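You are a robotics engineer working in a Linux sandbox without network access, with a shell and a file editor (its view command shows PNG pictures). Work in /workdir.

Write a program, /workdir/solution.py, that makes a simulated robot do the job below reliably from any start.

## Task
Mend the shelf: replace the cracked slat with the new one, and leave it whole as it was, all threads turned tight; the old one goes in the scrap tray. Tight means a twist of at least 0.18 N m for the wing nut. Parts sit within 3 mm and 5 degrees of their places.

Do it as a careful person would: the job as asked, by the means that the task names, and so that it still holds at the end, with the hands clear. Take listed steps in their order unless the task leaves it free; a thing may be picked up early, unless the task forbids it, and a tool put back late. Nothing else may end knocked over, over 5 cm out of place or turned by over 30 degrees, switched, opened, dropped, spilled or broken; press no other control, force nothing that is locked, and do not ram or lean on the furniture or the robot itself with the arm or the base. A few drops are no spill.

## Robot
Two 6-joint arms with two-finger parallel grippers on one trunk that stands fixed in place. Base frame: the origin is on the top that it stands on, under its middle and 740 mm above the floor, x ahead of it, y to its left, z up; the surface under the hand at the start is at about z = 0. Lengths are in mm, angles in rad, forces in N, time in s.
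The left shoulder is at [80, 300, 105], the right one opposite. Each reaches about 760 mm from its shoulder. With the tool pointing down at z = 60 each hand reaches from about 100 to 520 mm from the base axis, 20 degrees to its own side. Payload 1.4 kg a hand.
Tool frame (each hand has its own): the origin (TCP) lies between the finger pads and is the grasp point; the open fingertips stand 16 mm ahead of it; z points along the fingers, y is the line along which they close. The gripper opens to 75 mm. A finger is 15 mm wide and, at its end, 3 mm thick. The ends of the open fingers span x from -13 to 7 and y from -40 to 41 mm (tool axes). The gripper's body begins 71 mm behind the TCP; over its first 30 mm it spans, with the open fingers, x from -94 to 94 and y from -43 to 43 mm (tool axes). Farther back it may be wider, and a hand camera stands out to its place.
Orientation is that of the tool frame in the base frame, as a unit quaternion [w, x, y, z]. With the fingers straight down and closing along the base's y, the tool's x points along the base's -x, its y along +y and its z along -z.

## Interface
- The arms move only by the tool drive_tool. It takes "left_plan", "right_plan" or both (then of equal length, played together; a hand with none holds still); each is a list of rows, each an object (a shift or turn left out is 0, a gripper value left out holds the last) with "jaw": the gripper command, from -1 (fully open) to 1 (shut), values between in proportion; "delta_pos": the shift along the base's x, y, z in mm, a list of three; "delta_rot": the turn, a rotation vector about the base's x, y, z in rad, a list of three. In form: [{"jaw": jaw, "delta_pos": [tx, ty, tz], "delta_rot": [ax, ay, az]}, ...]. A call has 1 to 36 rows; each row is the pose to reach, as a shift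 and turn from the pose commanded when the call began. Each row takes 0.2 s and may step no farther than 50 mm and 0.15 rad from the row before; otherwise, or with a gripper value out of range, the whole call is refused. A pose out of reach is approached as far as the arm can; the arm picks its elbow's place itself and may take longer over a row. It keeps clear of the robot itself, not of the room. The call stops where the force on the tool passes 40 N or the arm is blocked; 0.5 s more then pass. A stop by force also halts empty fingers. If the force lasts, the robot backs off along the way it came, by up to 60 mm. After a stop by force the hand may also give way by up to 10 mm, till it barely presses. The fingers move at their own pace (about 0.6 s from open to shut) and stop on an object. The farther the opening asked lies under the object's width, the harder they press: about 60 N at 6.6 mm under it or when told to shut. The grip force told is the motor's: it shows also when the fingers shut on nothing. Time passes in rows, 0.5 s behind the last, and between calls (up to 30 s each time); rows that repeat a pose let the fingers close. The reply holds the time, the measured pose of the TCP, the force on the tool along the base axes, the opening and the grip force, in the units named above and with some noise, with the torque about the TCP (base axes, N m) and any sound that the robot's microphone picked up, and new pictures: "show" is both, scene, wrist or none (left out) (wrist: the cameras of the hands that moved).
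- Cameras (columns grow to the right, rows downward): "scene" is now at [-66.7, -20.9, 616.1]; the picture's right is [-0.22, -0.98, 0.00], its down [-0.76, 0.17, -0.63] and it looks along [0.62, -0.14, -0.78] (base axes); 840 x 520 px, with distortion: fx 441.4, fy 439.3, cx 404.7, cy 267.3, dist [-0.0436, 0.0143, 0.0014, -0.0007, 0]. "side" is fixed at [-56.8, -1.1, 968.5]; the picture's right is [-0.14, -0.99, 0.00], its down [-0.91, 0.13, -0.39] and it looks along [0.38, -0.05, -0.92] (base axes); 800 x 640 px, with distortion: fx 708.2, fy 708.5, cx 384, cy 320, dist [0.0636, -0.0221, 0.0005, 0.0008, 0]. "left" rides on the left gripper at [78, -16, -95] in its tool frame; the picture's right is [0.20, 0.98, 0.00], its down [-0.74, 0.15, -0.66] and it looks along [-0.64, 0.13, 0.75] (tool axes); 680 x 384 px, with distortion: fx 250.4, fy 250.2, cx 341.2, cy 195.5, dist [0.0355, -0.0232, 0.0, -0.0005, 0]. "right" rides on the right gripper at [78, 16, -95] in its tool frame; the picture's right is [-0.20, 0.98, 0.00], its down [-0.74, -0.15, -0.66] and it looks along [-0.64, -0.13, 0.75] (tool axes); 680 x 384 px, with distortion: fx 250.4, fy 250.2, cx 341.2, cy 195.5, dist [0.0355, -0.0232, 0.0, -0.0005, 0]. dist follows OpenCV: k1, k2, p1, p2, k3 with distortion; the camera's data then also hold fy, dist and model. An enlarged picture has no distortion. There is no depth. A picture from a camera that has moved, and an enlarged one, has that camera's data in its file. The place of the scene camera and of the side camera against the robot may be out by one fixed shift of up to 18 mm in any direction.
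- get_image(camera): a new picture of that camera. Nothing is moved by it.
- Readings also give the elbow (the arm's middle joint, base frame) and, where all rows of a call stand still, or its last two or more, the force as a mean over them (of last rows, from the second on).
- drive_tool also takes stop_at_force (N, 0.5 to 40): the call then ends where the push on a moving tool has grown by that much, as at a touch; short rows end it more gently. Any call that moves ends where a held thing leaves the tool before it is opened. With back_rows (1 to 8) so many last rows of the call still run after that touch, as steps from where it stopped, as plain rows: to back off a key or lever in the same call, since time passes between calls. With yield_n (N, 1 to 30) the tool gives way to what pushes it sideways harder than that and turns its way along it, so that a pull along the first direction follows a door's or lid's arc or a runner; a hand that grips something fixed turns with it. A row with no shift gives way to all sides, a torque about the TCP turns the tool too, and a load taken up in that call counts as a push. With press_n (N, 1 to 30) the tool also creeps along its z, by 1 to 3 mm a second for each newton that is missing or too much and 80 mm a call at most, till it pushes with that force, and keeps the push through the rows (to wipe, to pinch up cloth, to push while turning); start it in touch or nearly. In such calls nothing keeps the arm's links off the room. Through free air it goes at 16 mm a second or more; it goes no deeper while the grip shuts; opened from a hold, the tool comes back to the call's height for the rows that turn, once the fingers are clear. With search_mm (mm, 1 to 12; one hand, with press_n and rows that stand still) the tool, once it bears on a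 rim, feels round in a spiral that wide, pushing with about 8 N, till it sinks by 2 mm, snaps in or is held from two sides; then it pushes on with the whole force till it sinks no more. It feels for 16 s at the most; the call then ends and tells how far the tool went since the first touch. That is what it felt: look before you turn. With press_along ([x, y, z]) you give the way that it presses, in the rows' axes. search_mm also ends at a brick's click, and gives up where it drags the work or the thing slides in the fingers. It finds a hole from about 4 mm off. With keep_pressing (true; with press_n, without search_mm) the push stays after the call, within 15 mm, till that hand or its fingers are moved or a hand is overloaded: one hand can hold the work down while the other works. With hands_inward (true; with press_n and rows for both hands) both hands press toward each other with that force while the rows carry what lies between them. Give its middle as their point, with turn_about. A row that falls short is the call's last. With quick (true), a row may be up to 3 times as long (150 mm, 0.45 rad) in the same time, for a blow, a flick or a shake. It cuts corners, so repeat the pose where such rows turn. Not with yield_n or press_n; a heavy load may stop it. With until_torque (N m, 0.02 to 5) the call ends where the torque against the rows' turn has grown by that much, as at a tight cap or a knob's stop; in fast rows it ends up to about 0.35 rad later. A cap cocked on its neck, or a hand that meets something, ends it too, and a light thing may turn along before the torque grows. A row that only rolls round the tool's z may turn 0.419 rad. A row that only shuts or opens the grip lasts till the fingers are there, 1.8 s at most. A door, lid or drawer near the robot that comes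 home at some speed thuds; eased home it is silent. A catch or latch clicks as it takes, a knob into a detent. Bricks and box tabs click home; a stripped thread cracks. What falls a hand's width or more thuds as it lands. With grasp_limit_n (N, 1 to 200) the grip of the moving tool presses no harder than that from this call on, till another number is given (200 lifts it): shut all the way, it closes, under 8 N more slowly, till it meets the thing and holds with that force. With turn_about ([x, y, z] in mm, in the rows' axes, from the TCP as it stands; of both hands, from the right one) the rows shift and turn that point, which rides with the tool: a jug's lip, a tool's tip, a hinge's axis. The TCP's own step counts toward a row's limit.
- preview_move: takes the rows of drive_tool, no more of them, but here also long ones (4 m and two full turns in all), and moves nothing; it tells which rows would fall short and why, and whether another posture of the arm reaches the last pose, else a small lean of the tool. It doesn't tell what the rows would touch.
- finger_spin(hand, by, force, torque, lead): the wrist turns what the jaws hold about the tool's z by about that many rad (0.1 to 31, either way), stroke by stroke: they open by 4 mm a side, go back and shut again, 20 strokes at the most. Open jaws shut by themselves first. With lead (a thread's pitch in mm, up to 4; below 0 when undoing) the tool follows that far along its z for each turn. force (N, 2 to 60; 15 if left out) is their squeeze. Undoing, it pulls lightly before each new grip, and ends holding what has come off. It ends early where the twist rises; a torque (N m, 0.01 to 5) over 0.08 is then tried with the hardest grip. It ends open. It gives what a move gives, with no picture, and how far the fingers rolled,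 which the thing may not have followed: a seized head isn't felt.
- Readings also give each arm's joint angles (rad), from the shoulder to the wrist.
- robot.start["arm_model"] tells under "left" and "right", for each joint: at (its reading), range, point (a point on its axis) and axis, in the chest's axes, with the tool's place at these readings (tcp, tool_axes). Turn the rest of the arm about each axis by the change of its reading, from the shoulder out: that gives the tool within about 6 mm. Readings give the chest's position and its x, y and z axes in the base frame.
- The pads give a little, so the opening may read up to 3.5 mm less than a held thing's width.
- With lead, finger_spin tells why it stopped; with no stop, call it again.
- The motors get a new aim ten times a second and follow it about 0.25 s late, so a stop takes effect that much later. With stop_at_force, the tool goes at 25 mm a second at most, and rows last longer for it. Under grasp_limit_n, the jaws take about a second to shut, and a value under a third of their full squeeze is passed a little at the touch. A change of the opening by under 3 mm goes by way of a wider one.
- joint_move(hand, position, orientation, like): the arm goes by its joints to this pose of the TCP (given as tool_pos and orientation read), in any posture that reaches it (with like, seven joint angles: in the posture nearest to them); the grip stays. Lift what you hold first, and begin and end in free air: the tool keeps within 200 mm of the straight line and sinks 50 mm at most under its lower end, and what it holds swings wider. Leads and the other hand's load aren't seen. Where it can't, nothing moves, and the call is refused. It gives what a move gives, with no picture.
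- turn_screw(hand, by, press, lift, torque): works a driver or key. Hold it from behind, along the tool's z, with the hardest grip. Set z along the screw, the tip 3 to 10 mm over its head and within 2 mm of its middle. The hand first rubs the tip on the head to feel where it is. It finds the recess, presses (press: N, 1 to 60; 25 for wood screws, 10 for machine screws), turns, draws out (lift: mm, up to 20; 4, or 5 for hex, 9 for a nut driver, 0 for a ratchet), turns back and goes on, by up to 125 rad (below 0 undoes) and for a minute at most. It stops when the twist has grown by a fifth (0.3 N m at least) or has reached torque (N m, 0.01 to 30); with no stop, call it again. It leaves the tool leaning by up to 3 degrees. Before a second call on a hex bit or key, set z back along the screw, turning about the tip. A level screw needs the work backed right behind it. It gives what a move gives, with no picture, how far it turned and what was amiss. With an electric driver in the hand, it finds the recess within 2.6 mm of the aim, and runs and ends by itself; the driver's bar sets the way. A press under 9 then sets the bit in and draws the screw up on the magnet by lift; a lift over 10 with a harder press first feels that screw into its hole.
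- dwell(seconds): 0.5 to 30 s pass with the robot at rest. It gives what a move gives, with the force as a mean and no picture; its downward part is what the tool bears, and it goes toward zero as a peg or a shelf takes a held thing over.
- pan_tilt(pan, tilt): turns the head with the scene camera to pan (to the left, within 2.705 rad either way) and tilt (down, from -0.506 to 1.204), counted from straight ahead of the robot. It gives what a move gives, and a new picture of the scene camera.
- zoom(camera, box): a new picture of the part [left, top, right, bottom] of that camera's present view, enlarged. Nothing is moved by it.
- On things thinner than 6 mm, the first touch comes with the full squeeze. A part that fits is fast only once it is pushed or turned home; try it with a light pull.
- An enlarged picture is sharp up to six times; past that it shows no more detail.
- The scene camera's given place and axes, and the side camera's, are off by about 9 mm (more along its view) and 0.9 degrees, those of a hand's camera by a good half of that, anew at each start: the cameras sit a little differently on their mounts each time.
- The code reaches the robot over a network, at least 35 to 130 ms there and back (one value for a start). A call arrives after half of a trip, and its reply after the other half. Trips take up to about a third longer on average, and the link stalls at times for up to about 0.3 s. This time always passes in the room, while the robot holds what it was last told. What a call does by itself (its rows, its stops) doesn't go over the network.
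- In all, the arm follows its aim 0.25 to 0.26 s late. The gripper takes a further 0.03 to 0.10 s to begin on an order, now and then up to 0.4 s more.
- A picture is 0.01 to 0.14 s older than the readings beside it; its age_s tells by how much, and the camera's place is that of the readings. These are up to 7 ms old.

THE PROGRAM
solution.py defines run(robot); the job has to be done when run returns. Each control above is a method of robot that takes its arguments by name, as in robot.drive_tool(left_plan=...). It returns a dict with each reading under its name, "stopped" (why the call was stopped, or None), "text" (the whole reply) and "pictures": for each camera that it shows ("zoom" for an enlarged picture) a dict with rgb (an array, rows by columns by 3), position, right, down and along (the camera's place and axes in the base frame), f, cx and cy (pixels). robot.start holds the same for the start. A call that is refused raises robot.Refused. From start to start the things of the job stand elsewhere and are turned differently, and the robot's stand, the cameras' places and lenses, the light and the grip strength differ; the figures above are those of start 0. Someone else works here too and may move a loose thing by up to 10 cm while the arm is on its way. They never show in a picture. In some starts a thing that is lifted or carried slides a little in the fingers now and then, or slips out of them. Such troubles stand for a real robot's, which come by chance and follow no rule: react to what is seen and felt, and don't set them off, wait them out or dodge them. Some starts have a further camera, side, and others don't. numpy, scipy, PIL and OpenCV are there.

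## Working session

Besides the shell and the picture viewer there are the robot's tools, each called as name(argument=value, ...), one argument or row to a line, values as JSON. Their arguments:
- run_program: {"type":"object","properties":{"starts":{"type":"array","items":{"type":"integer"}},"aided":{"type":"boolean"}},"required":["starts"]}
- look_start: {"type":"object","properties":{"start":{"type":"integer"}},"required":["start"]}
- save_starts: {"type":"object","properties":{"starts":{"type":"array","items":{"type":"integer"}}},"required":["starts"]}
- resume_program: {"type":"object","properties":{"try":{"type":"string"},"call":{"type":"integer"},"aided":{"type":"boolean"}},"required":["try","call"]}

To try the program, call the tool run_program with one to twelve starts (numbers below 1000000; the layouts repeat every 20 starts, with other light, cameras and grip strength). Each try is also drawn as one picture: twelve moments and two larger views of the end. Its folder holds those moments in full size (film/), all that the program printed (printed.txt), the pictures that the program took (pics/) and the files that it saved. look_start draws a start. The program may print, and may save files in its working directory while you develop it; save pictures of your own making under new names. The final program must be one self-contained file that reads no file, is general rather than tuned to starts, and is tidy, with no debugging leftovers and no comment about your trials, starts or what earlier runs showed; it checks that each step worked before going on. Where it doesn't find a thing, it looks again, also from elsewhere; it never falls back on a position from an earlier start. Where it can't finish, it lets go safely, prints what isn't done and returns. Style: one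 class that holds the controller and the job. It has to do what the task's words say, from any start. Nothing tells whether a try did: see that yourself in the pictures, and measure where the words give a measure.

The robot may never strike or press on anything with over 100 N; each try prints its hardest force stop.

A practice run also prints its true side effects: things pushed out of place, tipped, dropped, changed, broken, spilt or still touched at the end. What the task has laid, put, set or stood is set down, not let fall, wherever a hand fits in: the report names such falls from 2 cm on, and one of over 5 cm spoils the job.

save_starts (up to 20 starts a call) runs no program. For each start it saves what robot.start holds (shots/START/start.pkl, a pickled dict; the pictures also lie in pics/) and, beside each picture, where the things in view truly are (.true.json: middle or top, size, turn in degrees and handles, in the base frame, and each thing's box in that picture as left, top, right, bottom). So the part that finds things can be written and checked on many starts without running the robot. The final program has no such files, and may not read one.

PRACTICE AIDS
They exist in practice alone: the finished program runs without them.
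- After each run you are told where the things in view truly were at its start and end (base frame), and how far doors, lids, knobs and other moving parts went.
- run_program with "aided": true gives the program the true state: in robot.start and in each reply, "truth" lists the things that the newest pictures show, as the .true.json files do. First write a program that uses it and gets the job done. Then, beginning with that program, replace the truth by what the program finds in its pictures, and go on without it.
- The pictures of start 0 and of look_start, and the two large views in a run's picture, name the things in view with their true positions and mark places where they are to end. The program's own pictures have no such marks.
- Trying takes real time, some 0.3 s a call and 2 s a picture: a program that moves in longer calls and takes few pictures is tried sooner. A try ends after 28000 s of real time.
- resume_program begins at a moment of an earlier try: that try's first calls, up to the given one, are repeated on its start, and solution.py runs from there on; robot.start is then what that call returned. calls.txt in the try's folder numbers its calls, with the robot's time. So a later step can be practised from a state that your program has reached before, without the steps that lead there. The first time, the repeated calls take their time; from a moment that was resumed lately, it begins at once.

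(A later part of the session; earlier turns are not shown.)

run_program(
  starts=[100,101,102,103,104,105,106,107,108,109,111,115],
  aided=true,
)

```text
start 100: the program ran to its end; ended at 2009 s after 760 calls; force stops 0; side effects: none; picture: runs/017_start100/film.png
truly, at the start (base frame, mm): slat middle [328.0, 2.0, 26.0], turned -90.0 degrees; slat middle [328.0, -64.0, 26.0], turned -90.0 degrees; slat middle [286.0, -353.0, 6.0], turned 105.0 degrees; slat middle [328.0, -196.0, 26.0], turned -90.0 degrees; holding batten middle [234.0, -97.0, 39.0], turned -90.0 degrees; spacer collar middle [234.0, -97.0, 50.0], turned -90.0 degrees; holding batten middle [422.0, -97.0, 39.0], turned -90.0 degrees; spacer collar middle [422.0, -97.0, 50.0], turned -90.0 degrees; wing nut middle [234.0, -97.0, 64.0], turned -90.0 degrees; wing nut middle [422.0, -97.0, 64.0], turned -90.0 degrees; cracked slat middle [328.0, -130.0, 26.0], turned -90.0 degrees; scrap top [333.0, 283.0, 4.0], turned -90.0 degrees; scrap tray middle [333.0, 283.0, 18.0], turned -90.0 degrees; shelf frame middle [328.0, -97.0, 32.0], turned -90.0 degrees; leaflet middle [585.0, -69.0, 133.0], turned -92.0 degrees
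truly, at the end (base frame, mm): slat middle [328.0, 3.0, 26.0], turned -90.0 degrees; slat middle [327.0, -63.0, 26.0], turned -90.0 degrees; slat middle [327.0, -129.0, 26.0], turned 90.0 degrees; slat middle [327.0, -195.0, 26.0], turned -90.0 degrees; holding batten middle [234.0, -96.0, 39.0], turned -90.0 degrees; spacer collar middle [234.0, -97.0, 50.0], turned -91.0 degrees; holding batten middle [422.0, -96.0, 39.0], turned -90.0 degrees; spacer collar middle [421.0, -96.0, 50.0], turned -90.0 degrees; wing nut middle [233.0, -96.0, 64.0], turned 6.0 degrees; wing nut middle [421.0, -97.0, 64.0], turned -40.0 degrees; cracked slat middle [340.0, 289.0, 10.0], turned -90.0 degrees; scrap top [333.0, 283.0, 4.0], turned -90.0 degrees; scrap tray middle [333.0, 283.0, 18.0], turned -90.0 degrees; shelf frame middle [327.0, -96.0, 32.0], turned -90.0 degrees
Looking again: the batten is not where it was.
Looking again: the batten has turned in the fingers.
Looking again: the batten has turned in the fingers.
The shelf is mended.

start 101: the program ran to its end; ended at 2165 s after 892 calls; force stops 1, the hardest at 40 N; side effects: none; picture: runs/017_start101/film.png
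truly, at the start (base frame, mm): slat middle [328.0, 102.0, 26.0], turned -90.0 degrees; slat middle [328.0, 36.0, 26.0], turned -90.0 degrees; slat middle [349.0, -345.0, 6.0], turned 162.0 degrees; slat middle [328.0, -96.0, 26.0], turned -90.0 degrees; holding batten middle [234.0, 3.0, 39.0], turned -90.0 degrees; spacer collar middle [234.0, 3.0, 50.0], turned -90.0 degrees; holding batten middle [422.0, 3.0, 39.0], turned -90.0 degrees; spacer collar middle [422.0, 3.0, 50.0], turned -90.0 degrees; wing nut middle [234.0, 3.0, 64.0], turned -90.0 degrees; wing nut middle [422.0, 3.0, 64.0], turned -90.0 degrees; cracked slat middle [328.0, -30.0, 26.0], turned -90.0 degrees; scrap top [333.0, 383.0, 4.0], turned -90.0 degrees; scrap tray middle [333.0, 383.0, 18.0], turned -90.0 degrees; shelf frame middle [328.0, 3.0, 32.0], turned -90.0 degrees; leaflet middle [584.0, -6.0, 133.0], turned -90.0 degrees
truly, at the end (base frame, mm): slat middle [329.0, 102.0, 26.0], turned -90.0 degrees; slat middle [329.0, 37.0, 26.0], turned -90.0 degrees; slat middle [328.0, -30.0, 26.0], turned 90.0 degrees; slat middle [328.0, -95.0, 26.0], turned -90.0 degrees; holding batten middle [235.0, 3.0, 39.0], turned -90.0 degrees; spacer collar middle [234.0, 4.0, 50.0], turned -90.0 degrees; holding batten middle [422.0, 4.0, 39.0], turned -90.0 degrees; spacer collar middle [423.0, 4.0, 50.0], turned -91.0 degrees; wing nut middle [234.0, 4.0, 64.0], turned -121.0 degrees; wing nut middle [422.0, 3.0, 64.0], turned -135.0 degrees; cracked slat middle [322.0, 382.0, 10.0], turned -90.0 degrees; scrap top [333.0, 383.0, 4.0], turned -90.0 degrees; scrap tray middle [333.0, 383.0, 18.0], turned -90.0 degrees; shelf frame middle [328.0, 4.0, 32.0], turned -90.0 degrees
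Looking again: the batten slipped out of the fingers.
The shelf is mended.

start 102: the program ran to its end; ended at 2067 s after 765 calls; force stops 0; side effects: none; picture: runs/017_start102/film.png
truly, at the start (base frame, mm): slat middle [378.0, -48.0, 26.0], turned -90.0 degrees; slat middle [378.0, -114.0, 26.0], turned -90.0 degrees; slat middle [196.0, -429.0, 6.0], turned 102.0 degrees; slat middle [378.0, -246.0, 26.0], turned -90.0 degrees; holding batten middle [284.0, -147.0, 39.0], turned -90.0 degrees; spacer collar middle [284.0, -147.0, 50.0], turned -90.0 degrees; holding batten middle [472.0, -147.0, 39.0], turned -90.0 degrees; spacer collar middle [472.0, -147.0, 50.0], turned -90.0 degrees; wing nut middle [284.0, -147.0, 64.0], turned -90.0 degrees; wing nut middle [472.0, -147.0, 64.0], turned -90.0 degrees; cracked slat middle [378.0, -180.0, 26.0], turned -90.0 degrees; scrap top [383.0, 233.0, 4.0], turned -90.0 degrees; scrap tray middle [383.0, 233.0, 18.0], turned -90.0 degrees; shelf frame middle [378.0, -147.0, 32.0], turned -90.0 degrees; leaflet middle [629.0, -156.0, 133.0], turned -95.0 degrees
truly, at the end (base frame, mm): slat middle [378.0, -48.0, 26.0], turned -90.0 degrees; slat middle [378.0, -114.0, 26.0], turned -90.0 degrees; slat middle [377.0, -179.0, 26.0], turned 90.0 degrees; slat middle [377.0, -245.0, 26.0], turned -90.0 degrees; holding batten middle [284.0, -146.0, 39.0], turned -90.0 degrees; spacer collar middle [284.0, -147.0, 50.0], turned -88.0 degrees; holding batten middle [471.0, -146.0, 39.0], turned -90.0 degrees; spacer collar middle [471.0, -146.0, 50.0], turned -91.0 degrees; wing nut middle [283.0, -146.0, 64.0], turned -35.0 degrees; wing nut middle [471.0, -146.0, 64.0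], turned 17.0 degrees; cracked slat middle [381.0, 239.0, 10.0], turned -90.0 degrees; scrap top [383.0, 233.0, 4.0], turned -90.0 degrees; scrap tray middle [383.0, 233.0, 18.0], turned -90.0 degrees; shelf frame middle [377.0, -146.0, 32.0], turned -90.0 degrees
The shelf is mended.

start 103: the program ran to its end; ended at 2044 s after 777 calls; force stops 0; side effects: none; picture: runs/017_start103/film.png
truly, at the start (base frame, mm): slat middle [378.0, 52.0, 26.0], turned -90.0 degrees; slat middle [378.0, -14.0, 26.0], turned -90.0 degrees; slat middle [384.0, -401.0, 6.0], turned 37.0 degrees; slat middle [378.0, -146.0, 26.0], turned -90.0 degrees; holding batten middle [284.0, -47.0, 39.0], turned -90.0 degrees; spacer collar middle [284.0, -47.0, 50.0], turned -90.0 degrees; holding batten middle [472.0, -47.0, 39.0], turned -90.0 degrees; spacer collar middle [472.0, -47.0, 50.0], turned -90.0 degrees; wing nut middle [284.0, -47.0, 64.0], turned -90.0 degrees; wing nut middle [472.0, -47.0, 64.0], turned -90.0 degrees; cracked slat middle [378.0, -80.0, 26.0], turned -90.0 degrees; scrap top [383.0, 333.0, 4.0], turned -90.0 degrees; scrap tray middle [383.0, 333.0, 18.0], turned -90.0 degrees; shelf frame middle [378.0, -47.0, 32.0], turned -90.0 degrees; leaflet middle [624.0, -71.0, 133.0], turned -87.0 degrees
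truly, at the end (base frame, mm): slat middle [378.0, 52.0, 26.0], turned -90.0 degrees; slat middle [378.0, -13.0, 26.0], turned -90.0 degrees; slat middle [377.0, -79.0, 26.0], turned 90.0 degrees; slat middle [377.0, -145.0, 26.0], turned -90.0 degrees; holding batten middle [284.0, -47.0, 39.0], turned -90.0 degrees; spacer collar middle [284.0, -47.0, 50.0], turned -90.0 degrees; holding batten middle [472.0, -46.0, 39.0], turned -90.0 degrees; spacer collar middle [472.0, -46.0, 50.0], turned -91.0 degrees; wing nut middle [283.0, -46.0, 64.0], turned 4.0 degrees; wing nut middle [471.0, -47.0, 64.0], turned -13.0 degrees; cracked slat middle [380.0, 334.0, 10.0], turned -90.0 degrees; scrap top [383.0, 333.0, 4.0], turned -90.0 degrees; scrap tray middle [383.0, 333.0, 18.0], turned -90.0 degrees; shelf frame middle [377.0, -46.0, 32.0], turned -90.0 degrees
The shelf is mended.

start 104: the program ran to its end; ended at 1991 s after 766 calls; force stops 0; side effects: none; picture: runs/017_start104/film.png
truly, at the start (base frame, mm): slat middle [378.0, 252.0, 26.0], turned -90.0 degrees; slat middle [378.0, 186.0, 26.0], turned -90.0 degrees; slat middle [182.0, -104.0, 6.0], turned -126.0 degrees; slat middle [378.0, 54.0, 26.0], turned -90.0 degrees; holding batten middle [284.0, 153.0, 39.0], turned -90.0 degrees; spacer collar middle [284.0, 153.0, 50.0], turned -90.0 degrees; holding batten middle [472.0, 153.0, 39.0], turned -90.0 degrees; spacer collar middle [472.0, 153.0, 50.0], turned -90.0 degrees; wing nut middle [284.0, 153.0, 64.0], turned -90.0 degrees; wing nut middle [472.0, 153.0, 64.0], turned -90.0 degrees; cracked slat middle [378.0, 120.0, 26.0], turned -90.0 degrees; scrap top [383.0, 533.0, 4.0], turned -90.0 degrees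; shelf frame middle [378.0, 153.0, 32.0], turned -90.0 degrees; leaflet middle [624.0, 176.0, 133.0], turned -84.0 degrees; scrap tray middle [383.0, 533.0, 18.0], turned -90.0 degrees
truly, at the end (base frame, mm): slat middle [378.0, 252.0, 26.0], turned -90.0 degrees; slat middle [378.0, 187.0, 26.0], turned -90.0 degrees; slat middle [377.0, 120.0, 26.0], turned -90.0 degrees; slat middle [377.0, 54.0, 26.0], turned -90.0 degrees; holding batten middle [284.0, 153.0, 39.0], turned -90.0 degrees; spacer collar middle [284.0, 153.0, 50.0], turned -132.0 degrees; holding batten middle [472.0, 154.0, 39.0], turned -90.0 degrees; spacer collar middle [471.0, 154.0, 50.0], turned -90.0 degrees; wing nut middle [284.0, 154.0, 64.0], turned -163.0 degrees; wing nut middle [472.0, 153.0, 64.0], turned -152.0 degrees; cracked slat middle [387.0, 532.0, 10.0], turned -90.0 degrees; scrap top [383.0, 533.0, 4.0], turned -90.0 degrees; scrap tray middle [383.0, 533.0, 18.0], turned -90.0 degrees; shelf frame middle [378.0, 154.0, 32.0], turned -90.0 degrees
Looking again: the collar slipped out of the fingers.
The shelf is mended.

start 105: the program ran to its end; ended at 1936 s after 721 calls; force stops 0; side effects: none; picture: runs/017_start105/film.png
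truly, at the start (base frame, mm): slat middle [378.0, -48.0, 26.0], turned -90.0 degrees; slat middle [378.0, -114.0, 26.0], turned -90.0 degrees; slat middle [469.0, -493.0, 6.0], turned 158.0 degrees; slat middle [378.0, -246.0, 26.0], turned -90.0 degrees; holding batten middle [284.0, -147.0, 39.0], turned -90.0 degrees; spacer collar middle [284.0, -147.0, 50.0], turned -90.0 degrees; holding batten middle [472.0, -147.0, 39.0], turned -90.0 degrees; spacer collar middle [472.0, -147.0, 50.0], turned -90.0 degrees; wing nut middle [284.0, -147.0, 64.0], turned -90.0 degrees; wing nut middle [472.0, -147.0, 64.0], turned -90.0 degrees; cracked slat middle [378.0, -180.0, 26.0], turned -90.0 degrees; scrap top [383.0, 233.0, 4.0], turned -90.0 degrees; scrap tray middle [383.0, 233.0, 18.0], turned -90.0 degrees; shelf frame middle [378.0, -147.0, 32.0], turned -90.0 degrees; leaflet middle [628.0, -90.0, 133.0], turned -86.0 degrees
truly, at the end (base frame, mm): slat middle [377.0, -47.0, 26.0], turned -90.0 degrees; slat middle [377.0, -113.0, 26.0], turned -90.0 degrees; slat middle [377.0, -179.0, 26.0], turned 90.0 degrees; slat middle [377.0, -245.0, 26.0], turned -90.0 degrees; holding batten middle [283.0, -147.0, 39.0], turned -90.0 degrees; spacer collar middle [283.0, -147.0, 50.0], turned -91.0 degrees; holding batten middle [471.0, -146.0, 39.0], turned -90.0 degrees; spacer collar middle [471.0, -146.0, 50.0], turned -92.0 degrees; wing nut middle [283.0, -146.0, 64.0], turned -60.0 degrees; wing nut middle [471.0, -146.0, 64.0], turned -42.0 degrees; cracked slat middle [383.0, 236.0, 10.0], turned -90.0 degrees; scrap top [383.0, 233.0, 4.0], turned -90.0 degrees; scrap tray middle [383.0, 233.0, 18.0], turned -90.0 degrees; shelf frame middle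 [377.0, -146.0, 32.0], turned -90.0 degrees
The shelf is mended.

start 106: the program ran to its end; ended at 2142 s after 811 calls; force stops 0; side effects: none; picture: runs/017_start106/film.png
truly, at the start (base frame, mm): slat middle [278.0, 52.0, 26.0], turned -90.0 degrees; slat middle [278.0, -14.0, 26.0], turned -90.0 degrees; slat middle [251.0, -335.0, 6.0], turned -54.0 degrees; slat middle [278.0, -146.0, 26.0], turned -90.0 degrees; holding batten middle [184.0, -47.0, 39.0], turned -90.0 degrees; spacer collar middle [184.0, -47.0, 50.0], turned -90.0 degrees; holding batten middle [372.0, -47.0, 39.0], turned -90.0 degrees; spacer collar middle [372.0, -47.0, 50.0], turned -90.0 degrees; wing nut middle [184.0, -47.0, 64.0], turned -90.0 degrees; wing nut middle [372.0, -47.0, 64.0], turned -90.0 degrees; cracked slat middle [278.0, -80.0, 26.0], turned -90.0 degrees; scrap top [283.0, 333.0, 4.0], turned -90.0 degrees; scrap tray middle [283.0, 333.0, 18.0], turned -90.0 degrees; leaflet middle [520.0, -128.0, 133.0], turned -95.0 degrees; shelf frame middle [278.0, -47.0, 32.0], turned -90.0 degrees
truly, at the end (base frame, mm): slat middle [278.0, 52.0, 26.0], turned -90.0 degrees; slat middle [278.0, -14.0, 26.0], turned -90.0 degrees; slat middle [278.0, -81.0, 26.0], turned -90.0 degrees; slat middle [277.0, -146.0, 26.0], turned -90.0 degrees; holding batten middle [183.0, -48.0, 39.0], turned -90.0 degrees; spacer collar middle [183.0, -47.0, 50.0], turned -90.0 degrees; holding batten middle [372.0, -47.0, 39.0], turned -90.0 degrees; spacer collar middle [372.0, -47.0, 50.0], turned -92.0 degrees; wing nut middle [183.0, -47.0, 64.0], turned 9.0 degrees; wing nut middle [371.0, -48.0, 64.0], turned 5.0 degrees; cracked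 slat middle [278.0, 329.0, 10.0], turned -90.0 degrees; scrap top [283.0, 333.0, 4.0], turned -90.0 degrees; scrap tray middle [283.0, 333.0, 18.0], turned -90.0 degrees; leaflet middle [520.0, -128.0, 133.0], turned -95.0 degrees; shelf frame middle [277.0, -48.0, 32.0], turned -90.0 degrees
Looking again: the collar is not where it was.
The shelf is mended.

start 107: the program ran to its end; ended at 2252 s after 899 calls; force stops 0; side effects: none; picture: runs/017_start107/film.png
truly, at the start (base frame, mm): slat middle [378.0, 52.0, 26.0], turned -90.0 degrees; slat middle [378.0, -14.0, 26.0], turned -90.0 degrees; slat middle [430.0, -363.0, 6.0], turned 1.0 degrees; slat middle [378.0, -146.0, 26.0], turned -90.0 degrees; holding batten middle [284.0, -47.0, 39.0], turned -90.0 degrees; spacer collar middle [284.0, -47.0, 50.0], turned -90.0 degrees; holding batten middle [472.0, -47.0, 39.0], turned -90.0 degrees; spacer collar middle [472.0, -47.0, 50.0], turned -90.0 degrees; wing nut middle [284.0, -47.0, 64.0], turned -90.0 degrees; wing nut middle [472.0, -47.0, 64.0], turned -90.0 degrees; cracked slat middle [378.0, -80.0, 26.0], turned -90.0 degrees; scrap top [383.0, 333.0, 4.0], turned -90.0 degrees; scrap tray middle [383.0, 333.0, 18.0], turned -90.0 degrees; shelf frame middle [378.0, -47.0, 32.0], turned -90.0 degrees; leaflet middle [631.0, -44.0, 133.0], turned -88.0 degrees
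truly, at the end (base frame, mm): slat middle [378.0, 53.0, 26.0], turned -90.0 degrees; slat middle [378.0, -13.0, 26.0], turned -90.0 degrees; slat middle [377.0, -79.0, 26.0], turned 90.0 degrees; slat middle [377.0, -145.0, 26.0], turned -90.0 degrees; holding batten middle [283.0, -47.0, 39.0], turned -90.0 degrees; spacer collar middle [284.0, -47.0, 50.0], turned -91.0 degrees; holding batten middle [471.0, -46.0, 39.0], turned -90.0 degrees; spacer collar middle [471.0, -46.0, 50.0], turned -89.0 degrees; wing nut middle [283.0, -46.0, 64.0], turned 171.0 degrees; wing nut middle [471.0, -46.0, 64.0], turned -152.0 degrees; cracked slat middle [382.0, 332.0, 10.0], turned -90.0 degrees; scrap top [383.0, 333.0, 4.0], turned -90.0 degrees; scrap tray middle [383.0, 333.0, 18.0], turned -90.0 degrees; shelf frame middle [377.0, -46.0, 32.0], turned -90.0 degrees
Starting again: the wing nut is not where it was.
The shelf is mended.

start 108: the program ran to its end; ended at 2224 s after 862 calls; force stops 0; side effects: none; picture: runs/017_start108/film.png
truly, at the start (base frame, mm): slat middle [378.0, 152.0, 26.0], turned -90.0 degrees; slat middle [378.0, 86.0, 26.0], turned -90.0 degrees; slat middle [183.0, -189.0, 6.0], turned -82.0 degrees; slat middle [378.0, -46.0, 26.0], turned -90.0 degrees; holding batten middle [284.0, 53.0, 39.0], turned -90.0 degrees; spacer collar middle [284.0, 53.0, 50.0], turned -90.0 degrees; holding batten middle [472.0, 53.0, 39.0], turned -90.0 degrees; spacer collar middle [472.0, 53.0, 50.0], turned -90.0 degrees; wing nut middle [284.0, 53.0, 64.0], turned -90.0 degrees; wing nut middle [472.0, 53.0, 64.0], turned -90.0 degrees; cracked slat middle [378.0, 20.0, 26.0], turned -90.0 degrees; scrap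 top [383.0, 433.0, 4.0], turned -90.0 degrees; scrap tray middle [383.0, 433.0, 18.0], turned -90.0 degrees; shelf frame middle [378.0, 53.0, 32.0], turned -90.0 degrees; leaflet middle [635.0, -50.0, 133.0], turned -88.0 degrees
truly, at the end (base frame, mm): slat middle [379.0, 151.0, 26.0], turned -90.0 degrees; slat middle [379.0, 85.0, 26.0], turned -90.0 degrees; slat middle [378.0, 19.0, 26.0], turned -90.0 degrees; slat middle [378.0, -46.0, 26.0], turned -90.0 degrees; holding batten middle [285.0, 52.0, 39.0], turned -90.0 degrees; spacer collar middle [285.0, 52.0, 50.0], turned -90.0 degrees; holding batten middle [473.0, 53.0, 39.0], turned -90.0 degrees; spacer collar middle [473.0, 53.0, 50.0], turned -174.0 degrees; wing nut middle [285.0, 53.0, 64.0], turned 93.0 degrees; wing nut middle [473.0, 52.0, 64.0], turned -166.0 degrees; cracked slat middle [377.0, 432.0, 10.0], turned -90.0 degrees; scrap top [383.0, 433.0, 4.0], turned -90.0 degrees; scrap tray middle [383.0, 433.0, 18.0], turned -90.0 degrees; leaflet middle [635.0, -50.0, 133.0], turned -88.0 degrees; shelf frame middle [379.0, 52.0, 32.0], turned -90.0 degrees
Looking again: the slat has turned in the fingers.
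The shelf is mended.

start 109: the program ran to its end; ended at 2273 s after 909 calls; force stops 0; side effects: none; picture: runs/017_start109/film.png
truly, at the start (base frame, mm): slat middle [378.0, 52.0, 26.0], turned -90.0 degrees; slat middle [378.0, -14.0, 26.0], turned -90.0 degrees; slat middle [302.0, -313.0, 6.0], turned 45.0 degrees; slat middle [378.0, -146.0, 26.0], turned -90.0 degrees; holding batten middle [284.0, -47.0, 39.0], turned -90.0 degrees; spacer collar middle [284.0, -47.0, 50.0], turned -90.0 degrees; holding batten middle [472.0, -47.0, 39.0], turned -90.0 degrees; spacer collar middle [472.0, -47.0, 50.0], turned -90.0 degrees; wing nut middle [284.0, -47.0, 64.0], turned -90.0 degrees; wing nut middle [472.0, -47.0, 64.0], turned -90.0 degrees; cracked slat middle [378.0, -80.0, 26.0], turned -90.0 degrees; scrap top [383.0, 333.0, 4.0], turned -90.0 degrees; scrap tray middle [383.0, 333.0, 18.0], turned -90.0 degrees; shelf frame middle [378.0, -47.0, 32.0], turned -90.0 degrees; leaflet middle [633.0, -14.0, 133.0], turned -89.0 degrees
truly, at the end (base frame, mm): slat middle [378.0, 52.0, 26.0], turned -90.0 degrees; slat middle [378.0, -14.0, 26.0], turned -90.0 degrees; slat middle [377.0, -80.0, 26.0], turned 90.0 degrees; slat middle [377.0, -146.0, 26.0], turned -90.0 degrees; holding batten middle [284.0, -47.0, 39.0], turned -90.0 degrees; spacer collar middle [284.0, -47.0, 50.0], turned -90.0 degrees; holding batten middle [472.0, -47.0, 39.0], turned -90.0 degrees; spacer collar middle [472.0, -47.0, 50.0], turned -91.0 degrees; wing nut middle [284.0, -46.0, 64.0], turned -128.0 degrees; wing nut middle [472.0, -47.0, 64.0], turned -17.0 degrees; cracked slat middle [380.0, 337.0, 10.0], turned -89.0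 degrees; scrap top [383.0, 333.0, 4.0], turned -90.0 degrees; scrap tray middle [383.0, 333.0, 18.0], turned -90.0 degrees; shelf frame middle [378.0, -47.0, 32.0], turned -90.0 degrees
The shelf is mended.

start 111: the program ran to its end; ended at 2403 s after 996 calls; force stops 0; side effects: none; picture: runs/017_start111/film.png
truly, at the start (base frame, mm): slat middle [378.0, 102.0, 26.0], turned -90.0 degrees; slat middle [378.0, 36.0, 26.0], turned -90.0 degrees; slat middle [389.0, -287.0, 6.0], turned -111.0 degrees; slat middle [378.0, -96.0, 26.0], turned -90.0 degrees; holding batten middle [284.0, 3.0, 39.0], turned -90.0 degrees; spacer collar middle [284.0, 3.0, 50.0], turned -90.0 degrees; holding batten middle [472.0, 3.0, 39.0], turned -90.0 degrees; spacer collar middle [472.0, 3.0, 50.0], turned -90.0 degrees; wing nut middle [284.0, 3.0, 64.0], turned -90.0 degrees; wing nut middle [472.0, 3.0, 64.0], turned -90.0 degrees; cracked slat middle [378.0, -30.0, 26.0], turned -90.0 degrees; scrap top [383.0, 383.0, 4.0], turned -90.0 degrees; scrap tray middle [383.0, 383.0, 18.0], turned -90.0 degrees; shelf frame middle [378.0, 3.0, 32.0], turned -90.0 degrees; leaflet middle [628.0, -30.0, 133.0], turned -85.0 degrees
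truly, at the end (base frame, mm): slat middle [377.0, 102.0, 26.0], turned -90.0 degrees; slat middle [377.0, 36.0, 26.0], turned -90.0 degrees; slat middle [377.0, -30.0, 26.0], turned -90.0 degrees; slat middle [377.0, -95.0, 26.0], turned -90.0 degrees; holding batten middle [284.0, 3.0, 39.0], turned -90.0 degrees; spacer collar middle [284.0, 3.0, 50.0], turned -89.0 degrees; holding batten middle [471.0, 4.0, 39.0], turned -90.0 degrees; spacer collar middle [472.0, 5.0, 50.0], turned -98.0 degrees; wing nut middle [283.0, 4.0, 64.0], turned -136.0 degrees; wing nut middle [471.0, 4.0, 64.0], turned -86.0 degrees; cracked slat middle [378.0, 382.0, 10.0], turned -90.0 degrees; scrap top [383.0, 383.0, 4.0], turned -90.0 degrees; scrap tray middle [383.0, 383.0, 18.0], turned -90.0 degrees; shelf frame middle [377.0, 4.0, 32.0], turned -90.0 degrees
Looking again: the fingers missed the wing nut.
Starting again: the wing nut is not where it was.
The shelf is mended.

start 115: the program ran to its end; ended at 1990 s after 768 calls; force stops 0; side effects: none; picture: runs/017_start115/film.png
truly, at the start (base frame, mm): slat middle [278.0, 52.0, 26.0], turned -90.0 degrees; slat middle [278.0, -14.0, 26.0], turned -90.0 degrees; slat middle [223.0, -317.0, 6.0], turned -114.0 degrees; slat middle [278.0, -146.0, 26.0], turned -90.0 degrees; holding batten middle [184.0, -47.0, 39.0], turned -90.0 degrees; spacer collar middle [184.0, -47.0, 50.0], turned -90.0 degrees; holding batten middle [372.0, -47.0, 39.0], turned -90.0 degrees; spacer collar middle [372.0, -47.0, 50.0], turned -90.0 degrees; wing nut middle [184.0, -47.0, 64.0], turned -90.0 degrees; wing nut middle [372.0, -47.0, 64.0], turned -90.0 degrees; cracked slat middle [278.0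, -80.0, 26.0], turned -90.0 degrees; scrap top [283.0, 333.0, 4.0], turned -90.0 degrees; scrap tray middle [283.0, 333.0, 18.0], turned -90.0 degrees; leaflet middle [537.0, -37.0, 133.0], turned -86.0 degrees; shelf frame middle [278.0, -47.0, 32.0], turned -90.0 degrees
truly, at the end (base frame, mm): slat middle [278.0, 51.0, 26.0], turned -90.0 degrees; slat middle [277.0, -14.0, 26.0], turned -90.0 degrees; slat middle [277.0, -80.0, 26.0], turned -90.0 degrees; slat middle [277.0, -147.0, 26.0], turned -90.0 degrees; holding batten middle [183.0, -48.0, 39.0], turned -90.0 degrees; spacer collar middle [183.0, -48.0, 50.0], turned -90.0 degrees; holding batten middle [372.0, -47.0, 39.0], turned -90.0 degrees; spacer collar middle [371.0, -47.0, 50.0], turned -90.0 degrees; wing nut middle [183.0, -47.0, 64.0], turned 16.0 degrees; wing nut middle [371.0, -48.0, 64.0], turned 54.0 degrees; cracked slat middle [286.0, 329.0, 10.0], turned -90.0 degrees; scrap top [283.0, 333.0, 4.0], turned -90.0 degrees; scrap tray middle [283.0, 333.0, 18.0], turned -90.0 degrees; shelf frame middle [277.0, -48.0, 32.0], turned -90.0 degrees; leaflet middle [537.0, -37.0, 133.0], turned -86.0 degrees
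The shelf is mended.
```

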